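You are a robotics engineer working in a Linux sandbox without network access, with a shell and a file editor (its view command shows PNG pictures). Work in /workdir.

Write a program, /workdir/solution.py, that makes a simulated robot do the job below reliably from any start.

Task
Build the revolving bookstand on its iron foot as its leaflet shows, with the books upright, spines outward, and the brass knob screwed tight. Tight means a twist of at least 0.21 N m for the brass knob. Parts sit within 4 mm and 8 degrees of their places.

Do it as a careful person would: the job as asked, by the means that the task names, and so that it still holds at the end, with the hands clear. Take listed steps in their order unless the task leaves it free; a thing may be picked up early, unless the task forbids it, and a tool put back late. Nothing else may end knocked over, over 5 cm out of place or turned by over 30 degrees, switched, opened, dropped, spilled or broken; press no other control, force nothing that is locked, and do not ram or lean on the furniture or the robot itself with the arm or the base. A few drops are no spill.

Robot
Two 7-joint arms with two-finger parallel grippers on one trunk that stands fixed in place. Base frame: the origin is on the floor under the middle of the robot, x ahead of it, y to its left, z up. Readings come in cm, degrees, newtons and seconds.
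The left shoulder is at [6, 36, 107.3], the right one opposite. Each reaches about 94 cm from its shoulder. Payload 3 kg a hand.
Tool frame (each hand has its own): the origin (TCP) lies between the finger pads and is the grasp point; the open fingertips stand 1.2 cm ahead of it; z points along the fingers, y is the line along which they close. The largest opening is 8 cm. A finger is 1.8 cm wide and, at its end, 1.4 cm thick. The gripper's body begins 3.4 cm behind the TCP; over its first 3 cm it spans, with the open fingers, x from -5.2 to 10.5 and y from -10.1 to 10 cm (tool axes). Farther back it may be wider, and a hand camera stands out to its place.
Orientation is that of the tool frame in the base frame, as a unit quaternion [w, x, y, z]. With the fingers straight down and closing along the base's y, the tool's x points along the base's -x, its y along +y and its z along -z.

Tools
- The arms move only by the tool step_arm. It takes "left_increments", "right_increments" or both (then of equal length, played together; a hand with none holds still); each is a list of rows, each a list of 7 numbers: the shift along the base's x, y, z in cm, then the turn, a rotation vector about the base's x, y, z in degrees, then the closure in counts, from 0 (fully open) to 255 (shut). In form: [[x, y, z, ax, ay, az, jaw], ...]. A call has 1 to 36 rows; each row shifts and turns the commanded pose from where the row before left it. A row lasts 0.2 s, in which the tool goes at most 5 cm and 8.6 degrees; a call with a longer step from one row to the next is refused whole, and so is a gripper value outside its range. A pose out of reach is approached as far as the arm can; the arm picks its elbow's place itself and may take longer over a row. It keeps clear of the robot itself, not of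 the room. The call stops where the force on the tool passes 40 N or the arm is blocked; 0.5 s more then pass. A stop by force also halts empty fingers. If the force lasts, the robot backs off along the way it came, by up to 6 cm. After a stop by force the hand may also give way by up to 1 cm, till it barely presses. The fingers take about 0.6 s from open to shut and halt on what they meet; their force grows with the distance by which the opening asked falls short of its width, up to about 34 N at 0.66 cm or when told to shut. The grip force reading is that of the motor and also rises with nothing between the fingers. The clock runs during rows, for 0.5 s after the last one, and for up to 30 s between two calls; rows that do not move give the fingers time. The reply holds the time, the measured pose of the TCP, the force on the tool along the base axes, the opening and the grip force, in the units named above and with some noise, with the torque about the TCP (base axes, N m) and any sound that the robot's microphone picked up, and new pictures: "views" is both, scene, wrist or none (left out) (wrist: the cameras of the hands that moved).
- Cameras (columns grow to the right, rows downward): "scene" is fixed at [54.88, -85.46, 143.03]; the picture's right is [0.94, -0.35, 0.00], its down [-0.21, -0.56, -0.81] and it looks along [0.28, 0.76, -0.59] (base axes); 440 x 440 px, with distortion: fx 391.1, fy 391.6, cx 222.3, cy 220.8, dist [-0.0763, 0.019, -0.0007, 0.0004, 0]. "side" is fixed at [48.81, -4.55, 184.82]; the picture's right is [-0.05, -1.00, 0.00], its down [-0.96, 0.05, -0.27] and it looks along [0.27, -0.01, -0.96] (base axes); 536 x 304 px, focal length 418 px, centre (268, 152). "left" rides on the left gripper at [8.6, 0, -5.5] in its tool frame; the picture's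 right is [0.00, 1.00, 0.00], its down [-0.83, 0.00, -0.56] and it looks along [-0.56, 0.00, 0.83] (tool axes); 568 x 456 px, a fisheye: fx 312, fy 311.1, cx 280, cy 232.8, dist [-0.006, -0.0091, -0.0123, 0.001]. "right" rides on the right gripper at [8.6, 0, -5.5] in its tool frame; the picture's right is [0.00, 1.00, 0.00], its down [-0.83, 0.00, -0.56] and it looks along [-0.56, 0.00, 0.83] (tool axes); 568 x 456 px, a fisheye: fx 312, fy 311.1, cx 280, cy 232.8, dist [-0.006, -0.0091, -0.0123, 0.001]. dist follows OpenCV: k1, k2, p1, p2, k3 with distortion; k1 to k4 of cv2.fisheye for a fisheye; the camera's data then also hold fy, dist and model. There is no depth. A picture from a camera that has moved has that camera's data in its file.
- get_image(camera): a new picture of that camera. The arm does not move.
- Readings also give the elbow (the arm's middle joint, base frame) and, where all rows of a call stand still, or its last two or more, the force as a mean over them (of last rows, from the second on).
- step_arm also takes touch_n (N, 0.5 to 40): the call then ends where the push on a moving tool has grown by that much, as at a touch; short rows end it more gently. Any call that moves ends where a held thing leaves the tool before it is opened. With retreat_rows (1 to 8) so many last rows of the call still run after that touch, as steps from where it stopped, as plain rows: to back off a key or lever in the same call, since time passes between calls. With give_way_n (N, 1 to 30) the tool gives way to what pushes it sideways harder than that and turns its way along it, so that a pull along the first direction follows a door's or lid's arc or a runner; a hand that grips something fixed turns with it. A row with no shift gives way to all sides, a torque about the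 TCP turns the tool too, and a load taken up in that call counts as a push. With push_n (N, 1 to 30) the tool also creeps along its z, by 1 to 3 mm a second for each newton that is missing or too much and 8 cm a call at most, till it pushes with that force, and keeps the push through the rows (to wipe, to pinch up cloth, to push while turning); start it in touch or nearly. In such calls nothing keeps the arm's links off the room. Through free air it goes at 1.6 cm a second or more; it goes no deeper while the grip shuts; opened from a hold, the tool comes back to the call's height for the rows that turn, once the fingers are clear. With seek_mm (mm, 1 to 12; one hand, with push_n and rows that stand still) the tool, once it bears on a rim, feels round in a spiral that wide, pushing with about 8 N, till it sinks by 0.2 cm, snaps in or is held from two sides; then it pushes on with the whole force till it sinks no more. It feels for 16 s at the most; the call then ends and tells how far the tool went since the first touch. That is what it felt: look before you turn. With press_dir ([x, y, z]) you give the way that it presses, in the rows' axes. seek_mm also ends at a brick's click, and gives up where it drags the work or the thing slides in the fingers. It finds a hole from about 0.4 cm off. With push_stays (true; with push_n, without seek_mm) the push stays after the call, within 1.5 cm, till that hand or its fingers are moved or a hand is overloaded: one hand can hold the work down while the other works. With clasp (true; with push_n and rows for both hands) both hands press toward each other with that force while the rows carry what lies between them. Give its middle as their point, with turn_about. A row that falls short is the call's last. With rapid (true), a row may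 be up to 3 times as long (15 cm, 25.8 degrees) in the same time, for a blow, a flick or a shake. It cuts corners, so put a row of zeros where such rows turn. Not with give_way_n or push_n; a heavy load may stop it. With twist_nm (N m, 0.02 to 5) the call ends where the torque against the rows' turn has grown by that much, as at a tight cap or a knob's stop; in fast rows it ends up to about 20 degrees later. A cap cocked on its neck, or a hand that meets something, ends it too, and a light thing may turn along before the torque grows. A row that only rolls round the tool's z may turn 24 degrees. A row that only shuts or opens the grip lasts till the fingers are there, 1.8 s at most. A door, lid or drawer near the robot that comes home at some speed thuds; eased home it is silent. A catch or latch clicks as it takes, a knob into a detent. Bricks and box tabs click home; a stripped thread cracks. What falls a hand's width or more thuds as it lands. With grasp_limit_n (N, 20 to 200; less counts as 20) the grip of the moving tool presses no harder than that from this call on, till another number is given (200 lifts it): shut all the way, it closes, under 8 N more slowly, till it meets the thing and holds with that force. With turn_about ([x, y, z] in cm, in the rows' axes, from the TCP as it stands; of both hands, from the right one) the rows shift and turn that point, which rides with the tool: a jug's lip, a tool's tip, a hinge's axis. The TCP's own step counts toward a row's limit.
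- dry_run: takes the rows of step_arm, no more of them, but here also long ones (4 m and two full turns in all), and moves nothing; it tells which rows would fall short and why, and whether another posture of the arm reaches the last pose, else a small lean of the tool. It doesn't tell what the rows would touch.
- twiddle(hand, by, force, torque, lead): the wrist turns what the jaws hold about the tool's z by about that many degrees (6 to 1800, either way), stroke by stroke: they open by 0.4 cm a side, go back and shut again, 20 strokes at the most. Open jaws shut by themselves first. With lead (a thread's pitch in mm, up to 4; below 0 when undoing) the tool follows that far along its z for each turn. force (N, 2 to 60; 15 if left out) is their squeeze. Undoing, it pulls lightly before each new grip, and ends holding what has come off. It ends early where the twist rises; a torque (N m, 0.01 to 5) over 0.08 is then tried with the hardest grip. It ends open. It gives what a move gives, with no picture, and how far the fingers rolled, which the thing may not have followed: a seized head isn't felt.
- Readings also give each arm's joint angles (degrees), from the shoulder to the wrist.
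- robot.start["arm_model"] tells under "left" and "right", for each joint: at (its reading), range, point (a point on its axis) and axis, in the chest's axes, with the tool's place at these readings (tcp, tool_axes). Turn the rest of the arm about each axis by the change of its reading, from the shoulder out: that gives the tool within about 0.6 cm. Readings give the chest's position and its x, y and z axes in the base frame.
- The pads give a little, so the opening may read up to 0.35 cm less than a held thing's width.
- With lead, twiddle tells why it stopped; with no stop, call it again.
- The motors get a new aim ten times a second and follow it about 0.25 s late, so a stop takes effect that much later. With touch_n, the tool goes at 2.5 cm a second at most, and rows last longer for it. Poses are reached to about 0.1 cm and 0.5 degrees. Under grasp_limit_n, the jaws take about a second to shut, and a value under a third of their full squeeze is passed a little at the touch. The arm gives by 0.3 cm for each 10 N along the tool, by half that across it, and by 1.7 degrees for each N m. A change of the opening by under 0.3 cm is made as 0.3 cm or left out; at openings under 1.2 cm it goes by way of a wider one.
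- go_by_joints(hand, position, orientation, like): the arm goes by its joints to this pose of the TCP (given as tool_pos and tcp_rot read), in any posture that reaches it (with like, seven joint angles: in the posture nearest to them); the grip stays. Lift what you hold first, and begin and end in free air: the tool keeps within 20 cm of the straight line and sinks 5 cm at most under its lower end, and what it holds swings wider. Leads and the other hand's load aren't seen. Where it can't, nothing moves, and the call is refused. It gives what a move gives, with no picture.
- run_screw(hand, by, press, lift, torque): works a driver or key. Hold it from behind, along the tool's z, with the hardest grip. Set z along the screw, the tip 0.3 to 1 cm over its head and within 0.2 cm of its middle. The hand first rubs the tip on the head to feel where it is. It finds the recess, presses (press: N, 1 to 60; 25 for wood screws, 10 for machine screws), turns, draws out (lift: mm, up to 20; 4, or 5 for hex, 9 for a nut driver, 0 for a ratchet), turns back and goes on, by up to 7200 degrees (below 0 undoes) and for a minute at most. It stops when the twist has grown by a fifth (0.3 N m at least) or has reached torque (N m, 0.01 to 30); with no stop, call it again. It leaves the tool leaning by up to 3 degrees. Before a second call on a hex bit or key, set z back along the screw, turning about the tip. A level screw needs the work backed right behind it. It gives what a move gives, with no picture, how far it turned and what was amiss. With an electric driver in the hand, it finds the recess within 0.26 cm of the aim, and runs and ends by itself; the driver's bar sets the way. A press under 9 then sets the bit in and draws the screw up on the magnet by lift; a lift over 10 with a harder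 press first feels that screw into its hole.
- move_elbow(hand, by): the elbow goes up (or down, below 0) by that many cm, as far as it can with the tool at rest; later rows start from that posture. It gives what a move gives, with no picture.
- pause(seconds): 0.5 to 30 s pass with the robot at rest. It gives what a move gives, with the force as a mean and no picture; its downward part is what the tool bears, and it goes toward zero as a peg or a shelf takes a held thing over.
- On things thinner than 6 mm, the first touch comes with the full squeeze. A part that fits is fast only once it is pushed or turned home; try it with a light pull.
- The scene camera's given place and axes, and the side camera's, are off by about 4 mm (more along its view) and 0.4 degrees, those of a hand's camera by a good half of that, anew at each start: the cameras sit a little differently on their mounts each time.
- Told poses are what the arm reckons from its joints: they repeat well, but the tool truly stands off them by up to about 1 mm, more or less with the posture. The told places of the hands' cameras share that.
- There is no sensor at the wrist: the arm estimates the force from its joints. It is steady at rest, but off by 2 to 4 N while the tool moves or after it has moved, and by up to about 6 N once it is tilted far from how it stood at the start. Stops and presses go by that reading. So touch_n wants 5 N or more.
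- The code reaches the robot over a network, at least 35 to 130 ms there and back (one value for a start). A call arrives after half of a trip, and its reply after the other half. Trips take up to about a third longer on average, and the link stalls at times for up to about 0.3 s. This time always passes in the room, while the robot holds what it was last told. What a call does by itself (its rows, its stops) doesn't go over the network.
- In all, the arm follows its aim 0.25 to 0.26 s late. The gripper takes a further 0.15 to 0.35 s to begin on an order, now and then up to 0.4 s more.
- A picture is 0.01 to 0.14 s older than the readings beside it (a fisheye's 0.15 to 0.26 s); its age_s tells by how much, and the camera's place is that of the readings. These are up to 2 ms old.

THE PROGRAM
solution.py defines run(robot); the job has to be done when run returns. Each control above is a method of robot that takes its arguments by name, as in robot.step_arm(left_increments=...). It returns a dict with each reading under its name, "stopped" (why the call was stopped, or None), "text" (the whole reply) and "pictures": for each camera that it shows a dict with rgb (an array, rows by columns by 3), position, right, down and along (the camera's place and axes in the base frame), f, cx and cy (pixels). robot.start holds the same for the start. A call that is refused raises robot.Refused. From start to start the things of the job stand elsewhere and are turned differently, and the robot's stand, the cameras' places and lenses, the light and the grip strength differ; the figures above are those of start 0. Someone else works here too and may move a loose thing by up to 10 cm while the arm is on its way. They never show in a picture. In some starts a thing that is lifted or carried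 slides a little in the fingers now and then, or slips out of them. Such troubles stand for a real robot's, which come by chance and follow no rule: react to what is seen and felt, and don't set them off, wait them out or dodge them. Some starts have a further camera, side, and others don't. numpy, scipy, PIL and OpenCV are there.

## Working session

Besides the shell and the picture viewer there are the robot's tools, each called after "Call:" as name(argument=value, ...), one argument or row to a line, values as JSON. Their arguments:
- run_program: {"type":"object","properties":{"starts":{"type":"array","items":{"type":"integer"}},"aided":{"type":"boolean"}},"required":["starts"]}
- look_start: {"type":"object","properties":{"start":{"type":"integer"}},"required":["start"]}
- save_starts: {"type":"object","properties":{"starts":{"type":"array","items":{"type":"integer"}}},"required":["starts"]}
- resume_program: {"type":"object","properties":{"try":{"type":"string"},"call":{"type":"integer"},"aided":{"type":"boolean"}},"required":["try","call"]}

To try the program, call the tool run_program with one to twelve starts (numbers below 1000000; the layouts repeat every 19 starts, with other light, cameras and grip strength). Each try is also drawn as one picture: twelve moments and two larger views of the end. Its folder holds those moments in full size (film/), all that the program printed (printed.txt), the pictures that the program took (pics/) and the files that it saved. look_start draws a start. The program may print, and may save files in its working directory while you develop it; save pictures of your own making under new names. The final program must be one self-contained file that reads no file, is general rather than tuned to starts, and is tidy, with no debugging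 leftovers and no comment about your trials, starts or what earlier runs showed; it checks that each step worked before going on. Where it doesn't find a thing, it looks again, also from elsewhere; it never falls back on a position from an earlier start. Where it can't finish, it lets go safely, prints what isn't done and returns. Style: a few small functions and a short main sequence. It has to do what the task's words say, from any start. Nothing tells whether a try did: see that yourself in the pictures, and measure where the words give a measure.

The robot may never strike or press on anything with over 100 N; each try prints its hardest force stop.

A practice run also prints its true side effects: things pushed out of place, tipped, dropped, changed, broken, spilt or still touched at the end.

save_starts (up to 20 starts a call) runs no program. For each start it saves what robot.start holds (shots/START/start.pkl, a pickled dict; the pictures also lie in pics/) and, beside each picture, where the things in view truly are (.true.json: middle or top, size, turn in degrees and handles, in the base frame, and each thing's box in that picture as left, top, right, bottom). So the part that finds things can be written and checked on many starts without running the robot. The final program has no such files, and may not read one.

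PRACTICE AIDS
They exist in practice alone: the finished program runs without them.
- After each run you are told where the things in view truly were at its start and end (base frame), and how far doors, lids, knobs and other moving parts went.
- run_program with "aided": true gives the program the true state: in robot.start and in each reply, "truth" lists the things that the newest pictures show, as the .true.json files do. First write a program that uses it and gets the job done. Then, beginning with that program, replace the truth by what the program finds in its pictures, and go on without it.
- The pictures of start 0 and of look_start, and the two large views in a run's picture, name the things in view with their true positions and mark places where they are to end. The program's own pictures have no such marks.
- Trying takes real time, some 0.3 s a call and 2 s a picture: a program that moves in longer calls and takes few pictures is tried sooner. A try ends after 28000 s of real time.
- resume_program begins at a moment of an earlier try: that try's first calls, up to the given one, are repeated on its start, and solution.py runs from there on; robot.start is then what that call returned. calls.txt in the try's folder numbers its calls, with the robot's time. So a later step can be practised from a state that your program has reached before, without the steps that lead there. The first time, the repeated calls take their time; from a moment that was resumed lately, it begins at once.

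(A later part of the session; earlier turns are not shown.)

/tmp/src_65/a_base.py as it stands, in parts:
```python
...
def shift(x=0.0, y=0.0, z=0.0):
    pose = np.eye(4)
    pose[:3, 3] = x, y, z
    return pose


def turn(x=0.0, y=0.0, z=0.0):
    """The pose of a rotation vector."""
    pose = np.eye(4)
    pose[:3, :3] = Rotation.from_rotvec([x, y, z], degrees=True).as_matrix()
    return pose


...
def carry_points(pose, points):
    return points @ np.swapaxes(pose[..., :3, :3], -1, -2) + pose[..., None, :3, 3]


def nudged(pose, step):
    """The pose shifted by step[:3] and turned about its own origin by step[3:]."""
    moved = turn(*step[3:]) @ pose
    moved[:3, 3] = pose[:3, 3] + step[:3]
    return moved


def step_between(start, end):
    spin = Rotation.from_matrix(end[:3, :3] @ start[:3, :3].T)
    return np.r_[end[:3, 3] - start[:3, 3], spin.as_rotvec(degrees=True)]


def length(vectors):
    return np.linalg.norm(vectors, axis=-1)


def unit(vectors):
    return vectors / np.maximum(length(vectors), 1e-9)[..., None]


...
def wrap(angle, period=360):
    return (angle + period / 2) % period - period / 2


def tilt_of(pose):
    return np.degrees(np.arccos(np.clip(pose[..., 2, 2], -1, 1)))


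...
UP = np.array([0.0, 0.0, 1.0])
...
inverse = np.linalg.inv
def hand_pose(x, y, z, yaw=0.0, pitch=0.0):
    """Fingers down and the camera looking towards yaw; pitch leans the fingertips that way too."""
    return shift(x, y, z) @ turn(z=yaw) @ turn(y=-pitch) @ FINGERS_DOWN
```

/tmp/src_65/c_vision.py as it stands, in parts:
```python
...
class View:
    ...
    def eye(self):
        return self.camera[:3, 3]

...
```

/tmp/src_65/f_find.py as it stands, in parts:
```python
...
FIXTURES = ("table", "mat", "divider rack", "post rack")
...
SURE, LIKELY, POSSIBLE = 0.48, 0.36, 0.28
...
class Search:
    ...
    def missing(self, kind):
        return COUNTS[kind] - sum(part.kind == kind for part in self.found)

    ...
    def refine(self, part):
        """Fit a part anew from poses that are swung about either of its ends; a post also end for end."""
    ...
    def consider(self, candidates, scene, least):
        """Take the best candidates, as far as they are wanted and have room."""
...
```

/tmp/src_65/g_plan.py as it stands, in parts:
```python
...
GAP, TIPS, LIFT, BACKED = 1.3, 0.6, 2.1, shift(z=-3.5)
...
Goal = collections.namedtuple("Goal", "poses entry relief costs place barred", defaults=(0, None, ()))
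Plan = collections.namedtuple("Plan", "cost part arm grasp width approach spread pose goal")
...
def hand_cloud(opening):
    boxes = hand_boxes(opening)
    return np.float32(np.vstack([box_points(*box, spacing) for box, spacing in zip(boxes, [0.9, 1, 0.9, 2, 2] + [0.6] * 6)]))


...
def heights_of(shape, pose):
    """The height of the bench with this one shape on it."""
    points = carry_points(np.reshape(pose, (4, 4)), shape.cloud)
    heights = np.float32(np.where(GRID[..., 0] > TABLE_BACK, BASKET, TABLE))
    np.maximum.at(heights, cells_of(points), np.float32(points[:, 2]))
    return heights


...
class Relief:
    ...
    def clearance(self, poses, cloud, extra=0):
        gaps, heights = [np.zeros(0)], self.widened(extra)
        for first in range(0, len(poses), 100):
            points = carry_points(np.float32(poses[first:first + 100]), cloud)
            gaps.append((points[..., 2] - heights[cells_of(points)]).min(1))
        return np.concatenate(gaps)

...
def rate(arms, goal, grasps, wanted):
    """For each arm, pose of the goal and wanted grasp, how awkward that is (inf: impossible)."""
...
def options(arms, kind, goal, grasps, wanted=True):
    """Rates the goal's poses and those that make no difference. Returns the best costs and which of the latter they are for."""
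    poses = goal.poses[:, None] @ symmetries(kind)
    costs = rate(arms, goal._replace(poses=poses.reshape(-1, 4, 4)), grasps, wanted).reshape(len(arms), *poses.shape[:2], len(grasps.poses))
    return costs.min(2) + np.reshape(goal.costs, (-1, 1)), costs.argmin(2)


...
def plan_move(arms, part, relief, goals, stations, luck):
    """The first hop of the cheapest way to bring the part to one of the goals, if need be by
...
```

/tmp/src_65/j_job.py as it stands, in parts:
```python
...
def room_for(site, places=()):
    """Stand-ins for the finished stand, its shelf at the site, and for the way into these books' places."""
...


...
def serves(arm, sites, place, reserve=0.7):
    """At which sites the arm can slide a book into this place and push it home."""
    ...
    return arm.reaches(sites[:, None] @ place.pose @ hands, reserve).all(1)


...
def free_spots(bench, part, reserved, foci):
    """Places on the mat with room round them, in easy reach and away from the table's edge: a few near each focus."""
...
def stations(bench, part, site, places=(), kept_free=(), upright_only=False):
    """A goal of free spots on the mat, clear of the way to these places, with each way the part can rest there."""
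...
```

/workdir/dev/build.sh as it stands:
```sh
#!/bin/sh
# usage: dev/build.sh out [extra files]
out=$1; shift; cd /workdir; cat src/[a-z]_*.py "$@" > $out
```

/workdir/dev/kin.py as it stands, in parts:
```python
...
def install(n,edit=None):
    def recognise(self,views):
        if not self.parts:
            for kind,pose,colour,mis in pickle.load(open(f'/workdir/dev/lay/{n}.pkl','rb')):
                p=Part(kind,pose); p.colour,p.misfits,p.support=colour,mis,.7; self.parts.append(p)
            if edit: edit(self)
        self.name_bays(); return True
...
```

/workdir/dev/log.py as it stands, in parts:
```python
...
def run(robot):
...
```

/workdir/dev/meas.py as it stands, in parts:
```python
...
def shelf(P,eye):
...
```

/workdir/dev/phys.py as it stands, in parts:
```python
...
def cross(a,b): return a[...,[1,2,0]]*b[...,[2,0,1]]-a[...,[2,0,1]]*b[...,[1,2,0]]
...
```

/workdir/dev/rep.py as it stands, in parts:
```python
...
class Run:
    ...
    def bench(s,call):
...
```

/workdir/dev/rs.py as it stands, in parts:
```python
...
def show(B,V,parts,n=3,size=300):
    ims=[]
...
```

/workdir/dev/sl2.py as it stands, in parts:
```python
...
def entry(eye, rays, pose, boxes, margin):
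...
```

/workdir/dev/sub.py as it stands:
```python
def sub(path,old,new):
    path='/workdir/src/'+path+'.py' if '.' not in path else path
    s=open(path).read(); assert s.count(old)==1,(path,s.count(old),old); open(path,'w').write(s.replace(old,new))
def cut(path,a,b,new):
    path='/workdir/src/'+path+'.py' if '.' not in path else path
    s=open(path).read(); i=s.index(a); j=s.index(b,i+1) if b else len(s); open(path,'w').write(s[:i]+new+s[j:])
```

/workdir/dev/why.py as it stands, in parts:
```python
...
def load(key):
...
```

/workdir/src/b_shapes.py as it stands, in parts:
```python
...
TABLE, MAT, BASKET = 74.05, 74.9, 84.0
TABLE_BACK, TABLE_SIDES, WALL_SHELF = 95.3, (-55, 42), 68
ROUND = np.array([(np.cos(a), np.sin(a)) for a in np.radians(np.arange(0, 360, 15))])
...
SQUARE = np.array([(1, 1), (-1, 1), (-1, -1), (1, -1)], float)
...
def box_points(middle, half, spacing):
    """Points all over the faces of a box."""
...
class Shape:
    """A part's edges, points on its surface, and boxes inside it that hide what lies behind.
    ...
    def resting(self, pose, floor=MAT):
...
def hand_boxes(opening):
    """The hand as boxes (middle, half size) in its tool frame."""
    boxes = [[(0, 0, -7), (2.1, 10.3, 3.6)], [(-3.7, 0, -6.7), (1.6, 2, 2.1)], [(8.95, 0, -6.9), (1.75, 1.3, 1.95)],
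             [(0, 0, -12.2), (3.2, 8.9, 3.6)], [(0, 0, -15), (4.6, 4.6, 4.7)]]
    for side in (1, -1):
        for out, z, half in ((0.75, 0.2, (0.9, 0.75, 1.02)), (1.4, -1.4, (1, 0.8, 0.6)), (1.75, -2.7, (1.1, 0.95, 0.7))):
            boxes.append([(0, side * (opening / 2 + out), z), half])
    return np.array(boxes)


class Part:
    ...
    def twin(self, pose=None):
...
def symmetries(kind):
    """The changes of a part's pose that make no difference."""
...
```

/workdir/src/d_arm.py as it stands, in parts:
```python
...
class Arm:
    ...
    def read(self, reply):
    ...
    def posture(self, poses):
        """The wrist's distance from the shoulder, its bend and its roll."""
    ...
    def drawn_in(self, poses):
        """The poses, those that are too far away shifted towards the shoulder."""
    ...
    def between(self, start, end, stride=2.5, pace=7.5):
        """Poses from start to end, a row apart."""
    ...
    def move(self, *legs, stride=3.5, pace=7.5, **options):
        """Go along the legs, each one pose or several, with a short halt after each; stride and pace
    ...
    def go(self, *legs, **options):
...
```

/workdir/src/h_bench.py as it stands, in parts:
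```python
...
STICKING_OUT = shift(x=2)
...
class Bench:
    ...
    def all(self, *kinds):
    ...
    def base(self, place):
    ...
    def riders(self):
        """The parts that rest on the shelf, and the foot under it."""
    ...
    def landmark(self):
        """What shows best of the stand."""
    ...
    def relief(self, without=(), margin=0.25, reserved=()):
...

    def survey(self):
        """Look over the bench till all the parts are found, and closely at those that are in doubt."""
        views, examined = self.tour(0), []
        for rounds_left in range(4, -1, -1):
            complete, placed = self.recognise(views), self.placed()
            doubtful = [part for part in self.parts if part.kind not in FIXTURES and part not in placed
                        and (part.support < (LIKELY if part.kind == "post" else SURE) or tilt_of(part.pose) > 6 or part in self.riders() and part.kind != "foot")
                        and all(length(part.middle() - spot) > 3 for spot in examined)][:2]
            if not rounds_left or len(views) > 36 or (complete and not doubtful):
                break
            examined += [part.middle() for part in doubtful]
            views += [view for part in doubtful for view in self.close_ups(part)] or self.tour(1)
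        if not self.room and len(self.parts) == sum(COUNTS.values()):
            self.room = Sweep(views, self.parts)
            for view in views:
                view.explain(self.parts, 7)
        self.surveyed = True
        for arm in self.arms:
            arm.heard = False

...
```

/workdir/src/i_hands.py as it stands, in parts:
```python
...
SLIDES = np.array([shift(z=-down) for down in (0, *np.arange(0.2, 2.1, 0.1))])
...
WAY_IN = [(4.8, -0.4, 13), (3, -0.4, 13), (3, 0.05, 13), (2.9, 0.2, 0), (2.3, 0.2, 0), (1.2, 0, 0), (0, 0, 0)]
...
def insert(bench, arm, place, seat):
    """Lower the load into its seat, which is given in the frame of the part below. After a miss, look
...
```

```bash
cd /workdir && rm -rf /tmp/src_pre && cp -r src /tmp/src_pre && cat > /tmp/wrap.txt <<'E'
@b104
"shelf": Shape(90, [(SQUARE, [(7.48, 0), (7.48, 1.38), (1.48, 1.38), (1.48, 10), (0.88, 10), (0.88, 11.75),
                              (0.74, 12)]),
@b107
"foot": Shape(0, [(ROUND, [(6.18, 0), (6.18, 0.5), (4.53, 1.75), (4.53, 2), (0.58, 2), (0.58, 4.85),
                           (0.4, 5.08)])]),
@b115
"knob": Shape(0, [(ROUND, [(1.49, 0), (1.49, 1.4), (0.65, 1.69), (0.58, 2.16), (0.85, 2.74), (0.71, 3.1),
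                           (0.16, 3.56)])]),
@b124
for out, z, half in finger:
@c57
aside = length(np.cross(unit(points[shown] - eye), part.middle() - eye))
if (aside < part.shape.radius + 2).any():
@c161
slopes = np.c_[normals, np.radians(np.cross(points - pose[:3, 3], normals))]
slots = 6 * index + np.arange(6)
@c199
points, tangents = carry_points(back, points[shown]), tangents[shown] @ back[:3, :3].T
seen.append((index, view, points, tangents, weights[shown]))
@d33
"""With the elbow up: the wrist as seen from the shoulder, and the ways that the links next to it run."""
@d50
points = [wrist + side * axle - back * forearm for side in (-8, 0, 8) for back in (0, 8)]
return self.shoulder - 6 * UP + np.stack(points, -2)
@d61
"""Whether the forearm needn't turn over, and the elbow, in line with the fingers, misses the wall shelf."""
@d88
excess = np.maximum(length(wrist) + 0.35 - self.UPPER - self.FORE, 0)
poses[:, :2, 3] -= unit(wrist[:, :2]) * excess[:, None]
@d94
rolls = np.array([self.posture(pose)[2], np.mean(self.roll_range)])
rolled, middle = np.degrees(np.arctan2(y, x)) + self.sign * rolls
@e17
quarter = np.array([((-2.72, 1.49, 3.78), (2.72, 1.49, 3.78), y, z),
                    ((-2.52, 1.31, 3.78), (2.43, 1.31, 3.78), z, z),
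@f12
ASKEW = np.array([shift(out, side) @ turn(z=yaw) for out in (0, 0.4, 0.8)
                  for side, yaw in ((0, 0), (-0.4, 0), (0, -8), (-0.3, 8), (-0.7, 16))])
@f39
coarse = min(55 / shape.radius, 20)
steepest = (45 if kind in ("shelf", "top", "foot") else 91) + 30 * (not shape.period)
@f42
return [pose for way in ways for floor in (MAT, MAT + 3.4)
        for pose in way @ inverse(way[0]) @ shape.resting(way[0], floor)]
@f46
"""A part that was put in its place is taken to be there, unless the views clearly deny it: then it
gets the pose that they show."""
@f89
misplaced = gap > 0.6 or z.min() < TABLE - 0.5 or x.max() > TABLE_BACK + 1
doubt += max(twin.support - 0.15, 0) + 0.3 * misplaced
@f95
guesses = [part.pose @ end @ turn(*10 * way) @ inverse(end)
           for end in (shift(), shift(z=height)) for way in ROUND[::4]]
@f126
refined = [self.refine(Part(kind, part.pose)) for part in weak[:self.missing(kind) + 2]]
self.consider(refined, self.found, SURE)
@g32
spacings = [0.9, 1, 0.9, 2, 2] + [0.6] * 6
return np.float32(np.vstack([box_points(*box, spacing) for box, spacing in zip(boxes, spacings)]))
@g40
yaws = (0, 180) if kind == "book" or hold.point[0] > 0 else (0,)
for yaw, lean, slant in itertools.product(yaws, hold.leans, hold.slants):
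@g66
parts = [*parts, Part("table", np.eye(4))]
heights = np.max([heights_of(part.shape, tuple(part.pose.flat)) for part in parts], 0)
@g111
room = goal.relief.clearance(shift(*goal.entry) @ hands[these], hand_cloud(width))
costs[these] += np.where(room > 0.5, 0, np.inf)
@g119
"""Rates the goal's poses with each of the part's symmetries. Returns the best costs and their symmetries."""
@g121
costs = rate(arms, goal._replace(poses=poses.reshape(-1, 4, 4)), grasps, wanted)
costs = costs.reshape(len(arms), *poses.shape[:2], len(grasps.poses))
@g127
approaches = grasps._replace(poses=grasps.approaches, widths=grasps.spreads)
return options(arms, kind, Goal(poses, UP, relief), approaches, wanted)
@g141
rated = [options(arms, part.kind, goal, grasps, wanted) for goal in goals + stations]
leaving, variants = map(np.hstack, zip(*rated))
@g153
pose = pose @ turns[variants[arm, target, grasp]]
return Plan(costs.min(), part, arms[arm], *(column[grasp] for column in grasps[:4]), pose, goal)
@g157
"""Poses of the shut hand with its tips on top of the part and all else clear; central and upright ones first."""
@g159
inner = np.maximum(np.abs(part.shape.inner) - (0.8, 0.8, 0), 0) * np.sign(part.shape.inner)
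spots = carry_points(part.pose, inner)[:, :2]
@g161
hands = np.array([hand_pose(0, 0, 0, yaw, lean) for yaw in range(0, 360, 15)
                  for lean in (0, -10, 10, -20, 20, -30, 30, -45, 45)])
@g172
yaws = (0, -45, 45) if part.shape.period else (0,)
moves = [(way * span, yaw) for way in ways for span in (3, 6, 9, 13) for yaw in yaws]
@g174
paths = np.array([[shift(*part.middle()) @ shift(*share * move) @ turn(z=share ** 2 * yaw) @ centred
                   for share in shares] for move, yaw in moves])
@g178
clear = (gaps[:, 1:].min(1) > min(gaps[0, 0], 0) - 0.1) & (gaps[:, 4:].min(1) > -0.2)
free = np.r_[True, clear & (middles[1:, 0] > min(61, middles[0, 0]))]
@g180
worth = 0.2 * np.minimum(room, 11) - 0.3 * np.maximum(middles[:, 0] - 78, 0) - 0.06 * length(middles - middles[0])
worth[~free] = -np.inf
@g182
in_the_open = relief.clearance(ends[free], part.shape.sparse) > -0.2
worth[free] += np.log1p(200 * np.exp(-costs / 2).sum((0, 2))) * in_the_open
@g211
"""How bad a fall anywhere along this path would be: the worse the higher, and the nearer the table's edge."""
@g227
legs = [arm.between(one, other, 1.2) for one, other in zip(path, path[1:])]
poses = arm.drawn_in(np.vstack([start[None], *legs]))
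@h107
moved = nudged(landmark.pose, step_between(landmark.pose, found.pose) * (1, 1, 0, 0, 0, 1))
shelf.pose = moved @ inverse(landmark.pose) @ shelf.pose
@h170
hands = np.array([hand_pose(*part.middle() + 9 * UP, yaw, lean)
                  for lean in (0, 20) for yaw in range(-180, 180, 30)])
@i76
guesses = np.vstack([SLIDES[::2] @ arm.pose @ shift(x) @ turn(y=swing) @ arm.hold
                     for x in (0, -0.3, 0.3) for swing in (0, -6, 6)])
@i85
"""Lift the load clear, and take it to the pose. If it slides in the fingers, it touches down too early."""
@i86
way_up = arm.load.pose[:3, 2] if tilt_of(arm.load.pose) < 15 else UP
arm.go(shift(*LIFT * way_up) @ arm.aim, stride=1)
@i181
way = np.array([shift(x, y, place.entry[2]) @ turn(z=yaw) for x, y, yaw in WAY_IN])
way = seat @ corner @ way @ inverse(corner)
@i224
"""Put the held knob on the stud and give it most of a turn. If it has slid in the fingers, they then
go round its drum anew."""
@i231
stroke = np.array([turn(z=-angle) for angle in np.linspace(29, 290, 10)])
arm.move(axis @ stroke @ inverse(axis) @ arm.aim, push_n=4, twist_nm=0.3)
@j53
on_the_left = (sites @ place.pose)[:, 1, 0] > 0
sites = sites[np.where(on_the_left, *(serves(arm, sites, place, reserves) for arm in bench.arms))]
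@j87
spots = free_spots(bench, part, [*room_for(site, places), *kept_free], foci)
poses = np.vstack([stances[:0]] + [shift(*spot) @ stances for spot in spots])
@j90
crowded = bench.relief([part], 2.75).clearance(poses, shape.sparse) < -3
costs = 0.15 * length(poses[:, :2, 3] - foci[0]) + 4 * crowded
@j113
pose = pose @ STICKING_OUT
barred = [arm for arm in bench.arms if not serves(arm, base.pose[None], place, 0.4)]
@j130
plans = [plan_move(bench.arms, part, bench.relief([part]), find_goals(part),
                   [stations(bench, part, site)] if indirect else [], bench.luck)
@j172
"""Drag a fallen part that can't be taken into the open, or else take a book away from it.
Tells whether either could be done."""
@j189
"""Push a book that sticks out of this place home, or turn it straight under the fingertips.
Tells whether either was done."""
@j258
nearest = min(hands @ arm.hold, default=arm.source,
              key=lambda pose: length(step_between(part.pose, pose) / (1, 1, 1, 9, 9, 9)))
E
python3 - <<'E'
import glob,re,sys
sys.path.insert(0,'/workdir/dev')
F={f.split('/')[-1][0]:f for f in glob.glob('/workdir/src/[a-z]_*.py')}; L={k:open(f).read().split('\n') for k,f in F.items()}
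for blk in re.split(r'^@',open('/tmp/wrap.txt').read(),flags=re.M)[1:]:
    h,*b=blk.rstrip('\n').split('\n'); i=int(h[1:])-1; old=L[h[0]][i]; assert len(old)>120,h; ind=old[:len(old)-len(old.lstrip())]
    L[h[0]][i]='\n'.join(ind+x for x in b)
for k,f in F.items(): open(f,'w').write('\n'.join(L[k]))
from sub import *
sub('b_shapes','    for side in (1, -1):\n        for out, z, half in finger','    finger = (0.75, 0.2, (0.9, 0.75, 1.02)), (1.4, -1.4, (1, 0.8, 0.6)), (1.75, -2.7, (1.1, 0.95, 0.7))\n    for side in (1, -1):\n        for out, z, half in finger')
cut('h_bench','            doubtful = [part for part in self.parts','            if not rounds_left','''            doubtful = [part for part in self.parts if part not in placed and self.in_doubt(part)
                        and all(length(part.middle() - spot) > 3 for spot in examined)][:2]
''')
sub('h_bench','    def survey(self):','''    def in_doubt(self, part):
        """Whether a loose part is poorly seen, tilts, or lies on the stand."""
        if part.kind in FIXTURES:
            return False
        faint = part.support < (LIKELY if part.kind == "post" else SURE)
        return faint or tilt_of(part.pose) > 6 or (part in self.riders() and part.kind != "foot")

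    def survey(self):''')
E
cat > dev/lint.py <<'E'
import ast,sys,re,builtins,symtable
s=open(sys.argv[1]).read(); t=ast.parse(s)
print('long',[i+1 for i,l in enumerate(s.split('\n')) if len(l)>120],'lines',s.count('\n'))
names=set()
for n in ast.walk(t):
    if isinstance(n,(ast.FunctionDef,ast.ClassDef)): names.add(n.name)
    if isinstance(n,ast.Attribute) and isinstance(n.ctx,ast.Store): names.add(n.attr)
top=symtable.symtable(s,'x','exec'); G={x.get_name() for x in top.get_symbols() if x.is_assigned() or x.is_imported()}
print('unused',[n for n in names|G if len(re.findall(r'\b%s\b'%re.escape(n),s))<2])
def walk(tb):
    for x in tb.get_symbols():
        if x.is_global() and x.get_name() not in G and not hasattr(builtins,x.get_name()): print('undefined',tb.get_name(),x.get_name())
    for c in tb.get_children(): walk(c)
walk(top)
for f in ast.walk(t):
    if isinstance(f,ast.FunctionDef):
        st={n.id for n in ast.walk(f) if isinstance(n,ast.Name) and isinstance(n.ctx,ast.Store)}|{a.arg for a in f.args.args}
        ld={n.id for n in ast.walk(f) if isinstance(n,ast.Name) and isinstance(n.ctx,ast.Load)}
        if st-ld-{'_','self'}: print('unused local',f.name,st-ld-{'_','self'})
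print('longest',sorted(((f.end_lineno-f.lineno,f.name) for f in ast.walk(t) if isinstance(f,ast.FunctionDef)),reverse=True)[:6])
E
sh dev/build.sh /tmp/x.py; python3 dev/lint.py /tmp/x.py; sleep 420; cat /tmp/kl.out | cut -c1-190
```

```text
long [] lines 2069
unused ['__str__']
longest [(36, 'fit'), (35, 'advance'), (29, 'rate'), (28, 'insert'), (26, 'recognise'), (25, 'plan_move')]
Traceback (most recent call last):
  File "/workdir/dev/kin.py", line 109, in go
    try: G['run'](R)
         ~~~~~~~~^^^
  File "/tmp/lib_3476.py", line 2003, in run
    work(bench)
    ~~~~^^^^^^^
  File "/tmp/lib_3476.py", line 1991, in work
    advance(bench, open_places(bench))
    ~~~~~~~^^^^^^^^^^^^^^^^^^^^^^^^^^^
  File "/tmp/lib_3476.py", line 1923, in advance
    if put_aside(bench, [part for part in loose if part in strays and part not in parts], site):
       ~~~~~~~~~^^^^^^^^^^^^^^^^^^^^^^^^^^^^^^^^^^^^^^^^^^^^^^^^^^^^^^^^^^^^^^^^^^^^^^^^^^^^^^^
  File "/tmp/lib_3476.py", line 1861, in put_aside
    follow(bench, plan)
    ~~~~~~^^^^^^^^^^^^^
  File "/workdir/dev/kin.py", line 83, in follow
    return _follow(bench,plan)
  File "/tmp/lib_3476.py", line 1835, in follow
    if pick(bench, plan):
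       ~~~~^^^^^^^^^^^^^
  File "/tmp/lib_3476.py", line 1465, in pick
    view = bench.confirm(arm, part)
  File "/tmp/lib_3476.py", line 1440, in confirm
    self.glance_round(view)
    ~~~~~~~~~~~~~~~~~^^^^^^
  File "/tmp/lib_3476.py", line 1414, in glance_round
    if part not in skipped and length(part.middle() - view.eye) < 35:
                                                      ^^^^^^^^
AttributeError: 'DView' object has no attribute 'eye'
38 cpu 6 carried 0 site [74.12 -4.19] 2 Rb~
Traceback (most recent call last):
  File "/workdir/dev/kin.py", line 109, in go
    try: G['run'](R)
         ~~~~~~~~^^^
  File "/tmp/lib_3476.py", line 2003, in run
    work(bench)
    ~~~~^^^^^^^
  File "/tmp/lib_3476.py", line 1991, in work
    advance(bench, open_places(bench))
    ~~~~~~~^^^^^^^^^^^^^^^^^^^^^^^^^^^
  File "/tmp/lib_3476.py", line 1923, in advance
    if put_aside(bench, [part for part in loose if part in strays and part not in parts], site):
       ~~~~~~~~~^^^^^^^^^^^^^^^^^^^^^^^^^^^^^^^^^^^^^^^^^^^^^^^^^^^^^^^^^^^^^^^^^^^^^^^^^^^^^^^
  File "/tmp/lib_3476.py", line 1861, in put_aside
    follow(bench, plan)
    ~~~~~~^^^^^^^^^^^^^
  File "/workdir/dev/kin.py", line 83, in follow
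    return _follow(bench,plan)
  File "/tmp/lib_3476.py", line 1835, in follow
    if pick(bench, plan):
       ~~~~^^^^^^^^^^^^^
  File "/tmp/lib_3476.py", line 1465, in pick
    view = bench.confirm(arm, part)
  File "/tmp/lib_3476.py", line 1440, in confirm
    self.glance_round(view)
    ~~~~~~~~~~~~~~~~~^^^^^^
  File "/tmp/lib_3476.py", line 1414, in glance_round
    if part not in skipped and length(part.middle() - view.eye) < 35:
                                                      ^^^^^^^^
AttributeError: 'DView' object has no attribute 'eye'
39 cpu 10 carried 0 site [80.87 -5.09] 1 Rb~
Traceback (most recent call last):
  File "/workdir/dev/kin.py", line 109, in go
    try: G['run'](R)
         ~~~~~~~~^^^
  File "/tmp/lib_3476.py", line 2003, in run
    work(bench)
    ~~~~^^^^^^^
  File "/tmp/lib_3476.py", line 1991, in work
    advance(bench, open_places(bench))
    ~~~~~~~^^^^^^^^^^^^^^^^^^^^^^^^^^^
  File "/tmp/lib_3476.py", line 1923, in advance
    if put_aside(bench, [part for part in loose if part in strays and part not in parts], site):
       ~~~~~~~~~^^^^^^^^^^^^^^^^^^^^^^^^^^^^^^^^^^^^^^^^^^^^^^^^^^^^^^^^^^^^^^^^^^^^^^^^^^^^^^^
  File "/tmp/lib_3476.py", line 1861, in put_aside
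    follow(bench, plan)
    ~~~~~~^^^^^^^^^^^^^
  File "/workdir/dev/kin.py", line 83, in follow
    return _follow(bench,plan)
  File "/tmp/lib_3476.py", line 1835, in follow
    if pick(bench, plan):
       ~~~~^^^^^^^^^^^^^
  File "/tmp/lib_3476.py", line 1465, in pick
    view = bench.confirm(arm, part)
  File "/tmp/lib_3476.py", line 1440, in confirm
    self.glance_round(view)
    ~~~~~~~~~~~~~~~~~^^^^^^
  File "/tmp/lib_3476.py", line 1414, in glance_round
    if part not in skipped and length(part.middle() - view.eye) < 35:
                                                      ^^^^^^^^
AttributeError: 'DView' object has no attribute 'eye'
40 cpu 7 carried 0 site [ 73.9  -15.44] 95 Rb~
Traceback (most recent call last):
  File "/workdir/dev/kin.py", line 109, in go
    try: G['run'](R)
         ~~~~~~~~^^^
  File "/tmp/lib_3476.py", line 2003, in run
    work(bench)
    ~~~~^^^^^^^
  File "/tmp/lib_3476.py", line 1991, in work
    advance(bench, open_places(bench))
    ~~~~~~~^^^^^^^^^^^^^^^^^^^^^^^^^^^
  File "/tmp/lib_3476.py", line 1923, in advance
    if put_aside(bench, [part for part in loose if part in strays and part not in parts], site):
       ~~~~~~~~~^^^^^^^^^^^^^^^^^^^^^^^^^^^^^^^^^^^^^^^^^^^^^^^^^^^^^^^^^^^^^^^^^^^^^^^^^^^^^^^
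  File "/tmp/lib_3476.py", line 1861, in put_aside
    follow(bench, plan)
    ~~~~~~^^^^^^^^^^^^^
  File "/workdir/dev/kin.py", line 83, in follow
    return _follow(bench,plan)
  File "/tmp/lib_3476.py", line 1835, in follow
    if pick(bench, plan):
       ~~~~^^^^^^^^^^^^^
  File "/tmp/lib_3476.py", line 1465, in pick
    view = bench.confirm(arm, part)
  File "/tmp/lib_3476.py", line 1440, in confirm
    self.glance_round(view)
    ~~~~~~~~~~~~~~~~~^^^^^^
  File "/tmp/lib_3476.py", line 1414, in glance_round
    if part not in skipped and length(part.middle() - view.eye) < 35:
                                                      ^^^^^^^^
AttributeError: 'DView' object has no attribute 'eye'
41 cpu 7 carried 0 site [82.92 -1.7 ] 92 Rb~
Traceback (most recent call last):
  File "/workdir/dev/kin.py", line 109, in go
    try: G['run'](R)
         ~~~~~~~~^^^
  File "/tmp/lib_3476.py", line 2003, in run
    work(bench)
    ~~~~^^^^^^^
  File "/tmp/lib_3476.py", line 1991, in work
    advance(bench, open_places(bench))
    ~~~~~~~^^^^^^^^^^^^^^^^^^^^^^^^^^^
  File "/tmp/lib_3476.py", line 1923, in advance
    if put_aside(bench, [part for part in loose if part in strays and part not in parts], site):
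       ~~~~~~~~~^^^^^^^^^^^^^^^^^^^^^^^^^^^^^^^^^^^^^^^^^^^^^^^^^^^^^^^^^^^^^^^^^^^^^^^^^^^^^^^
  File "/tmp/lib_3476.py", line 1861, in put_aside
    follow(bench, plan)
    ~~~~~~^^^^^^^^^^^^^
  File "/workdir/dev/kin.py", line 83, in follow
    return _follow(bench,plan)
  File "/tmp/lib_3476.py", line 1835, in follow
    if pick(bench, plan):
       ~~~~^^^^^^^^^^^^^
  File "/tmp/lib_3476.py", line 1465, in pick
    view = bench.confirm(arm, part)
  File "/tmp/lib_3476.py", line 1440, in confirm
    self.glance_round(view)
    ~~~~~~~~~~~~~~~~~^^^^^^
  File "/tmp/lib_3476.py", line 1414, in glance_round
    if part not in skipped and length(part.middle() - view.eye) < 35:
                                                      ^^^^^^^^
AttributeError: 'DView' object has no attribute 'eye'
42 cpu 8 carried 0 site [ 78.11 -12.65] 91 Rb~
Traceback (most recent call last):
  File "/workdir/dev/kin.py", line 109, in go
    try: G['run'](R)
         ~~~~~~~~^^^
  File "/tmp/lib_3476.py", line 2003, in run
    work(bench)
    ~~~~^^^^^^^
  File "/tmp/lib_3476.py", line 1991, in work
    advance(bench, open_places(bench))
    ~~~~~~~^^^^^^^^^^^^^^^^^^^^^^^^^^^
  File "/tmp/lib_3476.py", line 1923, in advance
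    if put_aside(bench, [part for part in loose if part in strays and part not in parts], site):
       ~~~~~~~~~^^^^^^^^^^^^^^^^^^^^^^^^^^^^^^^^^^^^^^^^^^^^^^^^^^^^^^^^^^^^^^^^^^^^^^^^^^^^^^^
  File "/tmp/lib_3476.py", line 1861, in put_aside
    follow(bench, plan)
    ~~~~~~^^^^^^^^^^^^^
  File "/workdir/dev/kin.py", line 83, in follow
    return _follow(bench,plan)
  File "/tmp/lib_3476.py", line 1835, in follow
    if pick(bench, plan):
       ~~~~^^^^^^^^^^^^^
  File "/tmp/lib_3476.py", line 1465, in pick
    view = bench.confirm(arm, part)
  File "/tmp/lib_3476.py", line 1440, in confirm
    self.glance_round(view)
    ~~~~~~~~~~~~~~~~~^^^^^^
  File "/tmp/lib_3476.py", line 1414, in glance_round
    if part not in skipped and length(part.middle() - view.eye) < 35:
                                                      ^^^^^^^^
AttributeError: 'DView' object has no attribute 'eye'
43 cpu 8 carried 0 site [81.55 -3.84] 92 Rb~
Traceback (most recent call last):
  File "/workdir/dev/kin.py", line 109, in go
    try: G['run'](R)
         ~~~~~~~~^^^
  File "/tmp/lib_3476.py", line 2003, in run
    work(bench)
    ~~~~^^^^^^^
  File "/tmp/lib_3476.py", line 1991, in work
    advance(bench, open_places(bench))
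    ~~~~~~~^^^^^^^^^^^^^^^^^^^^^^^^^^^
  File "/tmp/lib_3476.py", line 1923, in advance
    if put_aside(bench, [part for part in loose if part in strays and part not in parts], site):
       ~~~~~~~~~^^^^^^^^^^^^^^^^^^^^^^^^^^^^^^^^^^^^^^^^^^^^^^^^^^^^^^^^^^^^^^^^^^^^^^^^^^^^^^^
  File "/tmp/lib_3476.py", line 1861, in put_aside
    follow(bench, plan)
    ~~~~~~^^^^^^^^^^^^^
  File "/workdir/dev/kin.py", line 83, in follow
    return _follow(bench,plan)
  File "/tmp/lib_3476.py", line 1835, in follow
    if pick(bench, plan):
       ~~~~^^^^^^^^^^^^^
  File "/tmp/lib_3476.py", line 1465, in pick
    view = bench.confirm(arm, part)
  File "/tmp/lib_3476.py", line 1440, in confirm
    self.glance_round(view)
    ~~~~~~~~~~~~~~~~~^^^^^^
  File "/tmp/lib_3476.py", line 1414, in glance_round
    if part not in skipped and length(part.middle() - view.eye) < 35:
                                                      ^^^^^^^^
AttributeError: 'DView' object has no attribute 'eye'
44 cpu 5 carried 0 site [76.28  0.57] 2 Rb~
Traceback (most recent call last):
  File "/workdir/dev/kin.py", line 109, in go
    try: G['run'](R)
         ~~~~~~~~^^^
  File "/tmp/lib_3476.py", line 2003, in run
    work(bench)
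    ~~~~^^^^^^^
  File "/tmp/lib_3476.py", line 1991, in work
    advance(bench, open_places(bench))
    ~~~~~~~^^^^^^^^^^^^^^^^^^^^^^^^^^^
  File "/tmp/lib_3476.py", line 1923, in advance
    if put_aside(bench, [part for part in loose if part in strays and part not in parts], site):
       ~~~~~~~~~^^^^^^^^^^^^^^^^^^^^^^^^^^^^^^^^^^^^^^^^^^^^^^^^^^^^^^^^^^^^^^^^^^^^^^^^^^^^^^^
  File "/tmp/lib_3476.py", line 1861, in put_aside
    follow(bench, plan)
    ~~~~~~^^^^^^^^^^^^^
  File "/workdir/dev/kin.py", line 83, in follow
    return _follow(bench,plan)
  File "/tmp/lib_3476.py", line 1835, in follow
    if pick(bench, plan):
       ~~~~^^^^^^^^^^^^^
  File "/tmp/lib_3476.py", line 1465, in pick
    view = bench.confirm(arm, part)
  File "/tmp/lib_3476.py", line 1440, in confirm
    self.glance_round(view)
    ~~~~~~~~~~~~~~~~~^^^^^^
  File "/tmp/lib_3476.py", line 1414, in glance_round
    if part not in skipped and length(part.middle() - view.eye) < 35:
                                                      ^^^^^^^^
AttributeError: 'DView' object has no attribute 'eye'
45 cpu 6 carried 0 site [85.53 -7.88] -93 Rb~
Traceback (most recent call last):
  File "/workdir/dev/kin.py", line 109, in go
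    try: G['run'](R)
         ~~~~~~~~^^^
  File "/tmp/lib_3476.py", line 2003, in run
    work(bench)
    ~~~~^^^^^^^
  File "/tmp/lib_3476.py", line 1991, in work
    advance(bench, open_places(bench))
    ~~~~~~~^^^^^^^^^^^^^^^^^^^^^^^^^^^
  File "/tmp/lib_3476.py", line 1923, in advance
    if put_aside(bench, [part for part in loose if part in strays and part not in parts], site):
       ~~~~~~~~~^^^^^^^^^^^^^^^^^^^^^^^^^^^^^^^^^^^^^^^^^^^^^^^^^^^^^^^^^^^^^^^^^^^^^^^^^^^^^^^
  File "/tmp/lib_3476.py", line 1861, in put_aside
    follow(bench, plan)
    ~~~~~~^^^^^^^^^^^^^
  File "/workdir/dev/kin.py", line 83, in follow
    return _follow(bench,plan)
  File "/tmp/lib_3476.py", line 1835, in follow
    if pick(bench, plan):
       ~~~~^^^^^^^^^^^^^
  File "/tmp/lib_3476.py", line 1465, in pick
    view = bench.confirm(arm, part)
  File "/tmp/lib_3476.py", line 1440, in confirm
    self.glance_round(view)
    ~~~~~~~~~~~~~~~~~^^^^^^
  File "/tmp/lib_3476.py", line 1414, in glance_round
    if part not in skipped and length(part.middle() - view.eye) < 35:
                                                      ^^^^^^^^
AttributeError: 'DView' object has no attribute 'eye'
46 cpu 6 carried 0 site [82.95 -2.64] 3 Rb~
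Traceback (most recent call last):
  File "/workdir/dev/kin.py", line 109, in go
    try: G['run'](R)
         ~~~~~~~~^^^
  File "/tmp/lib_3477.py", line 2003, in run
    work(bench)
    ~~~~^^^^^^^
  File "/tmp/lib_3477.py", line 1991, in work
    advance(bench, open_places(bench))
    ~~~~~~~^^^^^^^^^^^^^^^^^^^^^^^^^^^
  File "/tmp/lib_3477.py", line 1923, in advance
    if put_aside(bench, [part for part in loose if part in strays and part not in parts], site):
       ~~~~~~~~~^^^^^^^^^^^^^^^^^^^^^^^^^^^^^^^^^^^^^^^^^^^^^^^^^^^^^^^^^^^^^^^^^^^^^^^^^^^^^^^
  File "/tmp/lib_3477.py", line 1861, in put_aside
    follow(bench, plan)
    ~~~~~~^^^^^^^^^^^^^
  File "/workdir/dev/kin.py", line 83, in follow
    return _follow(bench,plan)
  File "/tmp/lib_3477.py", line 1835, in follow
    if pick(bench, plan):
       ~~~~^^^^^^^^^^^^^
  File "/tmp/lib_3477.py", line 1465, in pick
    view = bench.confirm(arm, part)
  File "/tmp/lib_3477.py", line 1440, in confirm
    self.glance_round(view)
    ~~~~~~~~~~~~~~~~~^^^^^^
  File "/tmp/lib_3477.py", line 1414, in glance_round
    if part not in skipped and length(part.middle() - view.eye) < 35:
                                                      ^^^^^^^^
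AttributeError: 'DView' object has no attribute 'eye'
47 cpu 6 carried 0 site [77.77 -2.24] 2 Lb~
Traceback (most recent call last):
  File "/workdir/dev/kin.py", line 109, in go
    try: G['run'](R)
         ~~~~~~~~^^^
  File "/tmp/lib_3477.py", line 2003, in run
    work(bench)
    ~~~~^^^^^^^
  File "/tmp/lib_3477.py", line 1991, in work
    advance(bench, open_places(bench))
    ~~~~~~~^^^^^^^^^^^^^^^^^^^^^^^^^^^
  File "/tmp/lib_3477.py", line 1923, in advance
    if put_aside(bench, [part for part in loose if part in strays and part not in parts], site):
       ~~~~~~~~~^^^^^^^^^^^^^^^^^^^^^^^^^^^^^^^^^^^^^^^^^^^^^^^^^^^^^^^^^^^^^^^^^^^^^^^^^^^^^^^
  File "/tmp/lib_3477.py", line 1861, in put_aside
    follow(bench, plan)
    ~~~~~~^^^^^^^^^^^^^
  File "/workdir/dev/kin.py", line 83, in follow
    return _follow(bench,plan)
  File "/tmp/lib_3477.py", line 1835, in follow
    if pick(bench, plan):
       ~~~~^^^^^^^^^^^^^
  File "/tmp/lib_3477.py", line 1465, in pick
    view = bench.confirm(arm, part)
  File "/tmp/lib_3477.py", line 1440, in confirm
    self.glance_round(view)
    ~~~~~~~~~~~~~~~~~^^^^^^
  File "/tmp/lib_3477.py", line 1414, in glance_round
    if part not in skipped and length(part.middle() - view.eye) < 35:
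                                                      ^^^^^^^^
AttributeError: 'DView' object has no attribute 'eye'
48 cpu 10 carried 0 site [84.19 -4.11] 2 Lb~
Traceback (most recent call last):
  File "/workdir/dev/kin.py", line 109, in go
    try: G['run'](R)
         ~~~~~~~~^^^
  File "/tmp/lib_3477.py", line 2003, in run
    work(bench)
    ~~~~^^^^^^^
  File "/tmp/lib_3477.py", line 1991, in work
    advance(bench, open_places(bench))
    ~~~~~~~^^^^^^^^^^^^^^^^^^^^^^^^^^^
  File "/tmp/lib_3477.py", line 1923, in advance
    if put_aside(bench, [part for part in loose if part in strays and part not in parts], site):
       ~~~~~~~~~^^^^^^^^^^^^^^^^^^^^^^^^^^^^^^^^^^^^^^^^^^^^^^^^^^^^^^^^^^^^^^^^^^^^^^^^^^^^^^^
  File "/tmp/lib_3477.py", line 1861, in put_aside
    follow(bench, plan)
    ~~~~~~^^^^^^^^^^^^^
  File "/workdir/dev/kin.py", line 83, in follow
    return _follow(bench,plan)
  File "/tmp/lib_3477.py", line 1835, in follow
    if pick(bench, plan):
       ~~~~^^^^^^^^^^^^^
  File "/tmp/lib_3477.py", line 1465, in pick
    view = bench.confirm(arm, part)
  File "/tmp/lib_3477.py", line 1440, in confirm
    self.glance_round(view)
    ~~~~~~~~~~~~~~~~~^^^^^^
  File "/tmp/lib_3477.py", line 1414, in glance_round
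    if part not in skipped and length(part.middle() - view.eye) < 35:
                                                      ^^^^^^^^
AttributeError: 'DView' object has no attribute 'eye'
49 cpu 10 carried 0 site [84.02 -2.82] 1 Rb~
Traceback (most recent call last):
  File "/workdir/dev/kin.py", line 109, in go
    try: G['run'](R)
         ~~~~~~~~^^^
  File "/tmp/lib_3477.py", line 2003, in run
    work(bench)
    ~~~~^^^^^^^
  File "/tmp/lib_3477.py", line 1991, in work
    advance(bench, open_places(bench))
    ~~~~~~~^^^^^^^^^^^^^^^^^^^^^^^^^^^
  File "/tmp/lib_3477.py", line 1923, in advance
    if put_aside(bench, [part for part in loose if part in strays and part not in parts], site):
       ~~~~~~~~~^^^^^^^^^^^^^^^^^^^^^^^^^^^^^^^^^^^^^^^^^^^^^^^^^^^^^^^^^^^^^^^^^^^^^^^^^^^^^^^
  File "/tmp/lib_3477.py", line 1861, in put_aside
    follow(bench, plan)
    ~~~~~~^^^^^^^^^^^^^
  File "/workdir/dev/kin.py", line 83, in follow
    return _follow(bench,plan)
  File "/tmp/lib_3477.py", line 1835, in follow
    if pick(bench, plan):
       ~~~~^^^^^^^^^^^^^
  File "/tmp/lib_3477.py", line 1465, in pick
    view = bench.confirm(arm, part)
  File "/tmp/lib_3477.py", line 1440, in confirm
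    self.glance_round(view)
    ~~~~~~~~~~~~~~~~~^^^^^^
  File "/tmp/lib_3477.py", line 1414, in glance_round
    if part not in skipped and length(part.middle() - view.eye) < 35:
                                                      ^^^^^^^^
AttributeError: 'DView' object has no attribute 'eye'
50 cpu 7 carried 0 site [83.02  0.13] 2 Lb~
Traceback (most recent call last):
  File "/workdir/dev/kin.py", line 109, in go
    try: G['run'](R)
         ~~~~~~~~^^^
  File "/tmp/lib_3477.py", line 2003, in run
    work(bench)
    ~~~~^^^^^^^
  File "/tmp/lib_3477.py", line 1991, in work
    advance(bench, open_places(bench))
    ~~~~~~~^^^^^^^^^^^^^^^^^^^^^^^^^^^
  File "/tmp/lib_3477.py", line 1923, in advance
    if put_aside(bench, [part for part in loose if part in strays and part not in parts], site):
       ~~~~~~~~~^^^^^^^^^^^^^^^^^^^^^^^^^^^^^^^^^^^^^^^^^^^^^^^^^^^^^^^^^^^^^^^^^^^^^^^^^^^^^^^
  File "/tmp/lib_3477.py", line 1861, in put_aside
    follow(bench, plan)
    ~~~~~~^^^^^^^^^^^^^
  File "/workdir/dev/kin.py", line 83, in follow
    return _follow(bench,plan)
  File "/tmp/lib_3477.py", line 1835, in follow
    if pick(bench, plan):
       ~~~~^^^^^^^^^^^^^
  File "/tmp/lib_3477.py", line 1465, in pick
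    view = bench.confirm(arm, part)
  File "/tmp/lib_3477.py", line 1440, in confirm
    self.glance_round(view)
    ~~~~~~~~~~~~~~~~~^^^^^^
  File "/tmp/lib_3477.py", line 1414, in glance_round
    if part not in skipped and length(part.middle() - view.eye) < 35:
                                                      ^^^^^^^^
AttributeError: 'DView' object has no attribute 'eye'
51 cpu 7 carried 0 site [82.06 -7.01] 16 Rb~
Traceback (most recent call last):
  File "/workdir/dev/kin.py", line 109, in go
    try: G['run'](R)
         ~~~~~~~~^^^
  File "/tmp/lib_3477.py", line 2003, in run
    work(bench)
    ~~~~^^^^^^^
  File "/tmp/lib_3477.py", line 1991, in work
    advance(bench, open_places(bench))
    ~~~~~~~^^^^^^^^^^^^^^^^^^^^^^^^^^^
  File "/tmp/lib_3477.py", line 1923, in advance
    if put_aside(bench, [part for part in loose if part in strays and part not in parts], site):
       ~~~~~~~~~^^^^^^^^^^^^^^^^^^^^^^^^^^^^^^^^^^^^^^^^^^^^^^^^^^^^^^^^^^^^^^^^^^^^^^^^^^^^^^^
  File "/tmp/lib_3477.py", line 1861, in put_aside
    follow(bench, plan)
    ~~~~~~^^^^^^^^^^^^^
  File "/workdir/dev/kin.py", line 83, in follow
    return _follow(bench,plan)
  File "/tmp/lib_3477.py", line 1835, in follow
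    if pick(bench, plan):
       ~~~~^^^^^^^^^^^^^
  File "/tmp/lib_3477.py", line 1465, in pick
    view = bench.confirm(arm, part)
  File "/tmp/lib_3477.py", line 1440, in confirm
    self.glance_round(view)
    ~~~~~~~~~~~~~~~~~^^^^^^
  File "/tmp/lib_3477.py", line 1414, in glance_round
    if part not in skipped and length(part.middle() - view.eye) < 35:
                                                      ^^^^^^^^
AttributeError: 'DView' object has no attribute 'eye'
52 cpu 7 carried 0 site [73.93 -4.67] 2 Rb~
Traceback (most recent call last):
  File "/workdir/dev/kin.py", line 109, in go
    try: G['run'](R)
         ~~~~~~~~^^^
  File "/tmp/lib_3477.py", line 2003, in run
    work(bench)
    ~~~~^^^^^^^
  File "/tmp/lib_3477.py", line 1991, in work
    advance(bench, open_places(bench))
    ~~~~~~~^^^^^^^^^^^^^^^^^^^^^^^^^^^
  File "/tmp/lib_3477.py", line 1923, in advance
    if put_aside(bench, [part for part in loose if part in strays and part not in parts], site):
       ~~~~~~~~~^^^^^^^^^^^^^^^^^^^^^^^^^^^^^^^^^^^^^^^^^^^^^^^^^^^^^^^^^^^^^^^^^^^^^^^^^^^^^^^
  File "/tmp/lib_3477.py", line 1861, in put_aside
    follow(bench, plan)
    ~~~~~~^^^^^^^^^^^^^
  File "/workdir/dev/kin.py", line 83, in follow
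    return _follow(bench,plan)
  File "/tmp/lib_3477.py", line 1835, in follow
    if pick(bench, plan):
       ~~~~^^^^^^^^^^^^^
  File "/tmp/lib_3477.py", line 1465, in pick
    view = bench.confirm(arm, part)
  File "/tmp/lib_3477.py", line 1440, in confirm
    self.glance_round(view)
    ~~~~~~~~~~~~~~~~~^^^^^^
  File "/tmp/lib_3477.py", line 1414, in glance_round
    if part not in skipped and length(part.middle() - view.eye) < 35:
                                                      ^^^^^^^^
AttributeError: 'DView' object has no attribute 'eye'
53 cpu 9 carried 0 site [77.58 -7.41] 0 Rb~
Traceback (most recent call last):
  File "/workdir/dev/kin.py", line 109, in go
    try: G['run'](R)
         ~~~~~~~~^^^
  File "/tmp/lib_3477.py", line 2003, in run
    work(bench)
    ~~~~^^^^^^^
  File "/tmp/lib_3477.py", line 1991, in work
    advance(bench, open_places(bench))
    ~~~~~~~^^^^^^^^^^^^^^^^^^^^^^^^^^^
  File "/tmp/lib_3477.py", line 1941, in advance
    follow(bench, plan)
    ~~~~~~^^^^^^^^^^^^^
  File "/workdir/dev/kin.py", line 83, in follow
    return _follow(bench,plan)
  File "/tmp/lib_3477.py", line 1835, in follow
    if pick(bench, plan):
       ~~~~^^^^^^^^^^^^^
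  File "/tmp/lib_3477.py", line 1465, in pick
    view = bench.confirm(arm, part)
  File "/tmp/lib_3477.py", line 1440, in confirm
    self.glance_round(view)
    ~~~~~~~~~~~~~~~~~^^^^^^
  File "/tmp/lib_3477.py", line 1414, in glance_round
    if part not in skipped and length(part.middle() - view.eye) < 35:
                                                      ^^^^^^^^
AttributeError: 'DView' object has no attribute 'eye'
54 cpu 5 carried 0 site [83.13  1.52] 2 Rfoo~(30)
Traceback (most recent call last):
  File "/workdir/dev/kin.py", line 109, in go
    try: G['run'](R)
         ~~~~~~~~^^^
  File "/tmp/lib_3477.py", line 2003, in run
    work(bench)
    ~~~~^^^^^^^
  File "/tmp/lib_3477.py", line 1991, in work
    advance(bench, open_places(bench))
    ~~~~~~~^^^^^^^^^^^^^^^^^^^^^^^^^^^
  File "/tmp/lib_3477.py", line 1923, in advance
    if put_aside(bench, [part for part in loose if part in strays and part not in parts], site):
       ~~~~~~~~~^^^^^^^^^^^^^^^^^^^^^^^^^^^^^^^^^^^^^^^^^^^^^^^^^^^^^^^^^^^^^^^^^^^^^^^^^^^^^^^
  File "/tmp/lib_3477.py", line 1861, in put_aside
    follow(bench, plan)
    ~~~~~~^^^^^^^^^^^^^
  File "/workdir/dev/kin.py", line 83, in follow
    return _follow(bench,plan)
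  File "/tmp/lib_3477.py", line 1835, in follow
    if pick(bench, plan):
       ~~~~^^^^^^^^^^^^^
  File "/tmp/lib_3477.py", line 1465, in pick
    view = bench.confirm(arm, part)
  File "/tmp/lib_3477.py", line 1440, in confirm
    self.glance_round(view)
    ~~~~~~~~~~~~~~~~~^^^^^^
  File "/tmp/lib_3477.py", line 1414, in glance_round
    if part not in skipped and length(part.middle() - view.eye) < 35:
                                                      ^^^^^^^^
AttributeError: 'DView' object has no attribute 'eye'
55 cpu 7 carried 0 site [78.41 -6.4 ] 3 Lb~
Traceback (most recent call last):
  File "/workdir/dev/kin.py", line 109, in go
    try: G['run'](R)
         ~~~~~~~~^^^
  File "/tmp/lib_3477.py", line 2003, in run
    work(bench)
    ~~~~^^^^^^^
  File "/tmp/lib_3477.py", line 1991, in work
    advance(bench, open_places(bench))
    ~~~~~~~^^^^^^^^^^^^^^^^^^^^^^^^^^^
  File "/tmp/lib_3477.py", line 1923, in advance
    if put_aside(bench, [part for part in loose if part in strays and part not in parts], site):
       ~~~~~~~~~^^^^^^^^^^^^^^^^^^^^^^^^^^^^^^^^^^^^^^^^^^^^^^^^^^^^^^^^^^^^^^^^^^^^^^^^^^^^^^^
  File "/tmp/lib_3477.py", line 1861, in put_aside
    follow(bench, plan)
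    ~~~~~~^^^^^^^^^^^^^
  File "/workdir/dev/kin.py", line 83, in follow
    return _follow(bench,plan)
  File "/tmp/lib_3477.py", line 1835, in follow
    if pick(bench, plan):
       ~~~~^^^^^^^^^^^^^
  File "/tmp/lib_3477.py", line 1465, in pick
    view = bench.confirm(arm, part)
  File "/tmp/lib_3477.py", line 1440, in confirm
    self.glance_round(view)
    ~~~~~~~~~~~~~~~~~^^^^^^
  File "/tmp/lib_3477.py", line 1414, in glance_round
    if part not in skipped and length(part.middle() - view.eye) < 35:
                                                      ^^^^^^^^
AttributeError: 'DView' object has no attribute 'eye'
56 cpu 5 carried 0 site [76.84 -3.58] 92 Rb~
```

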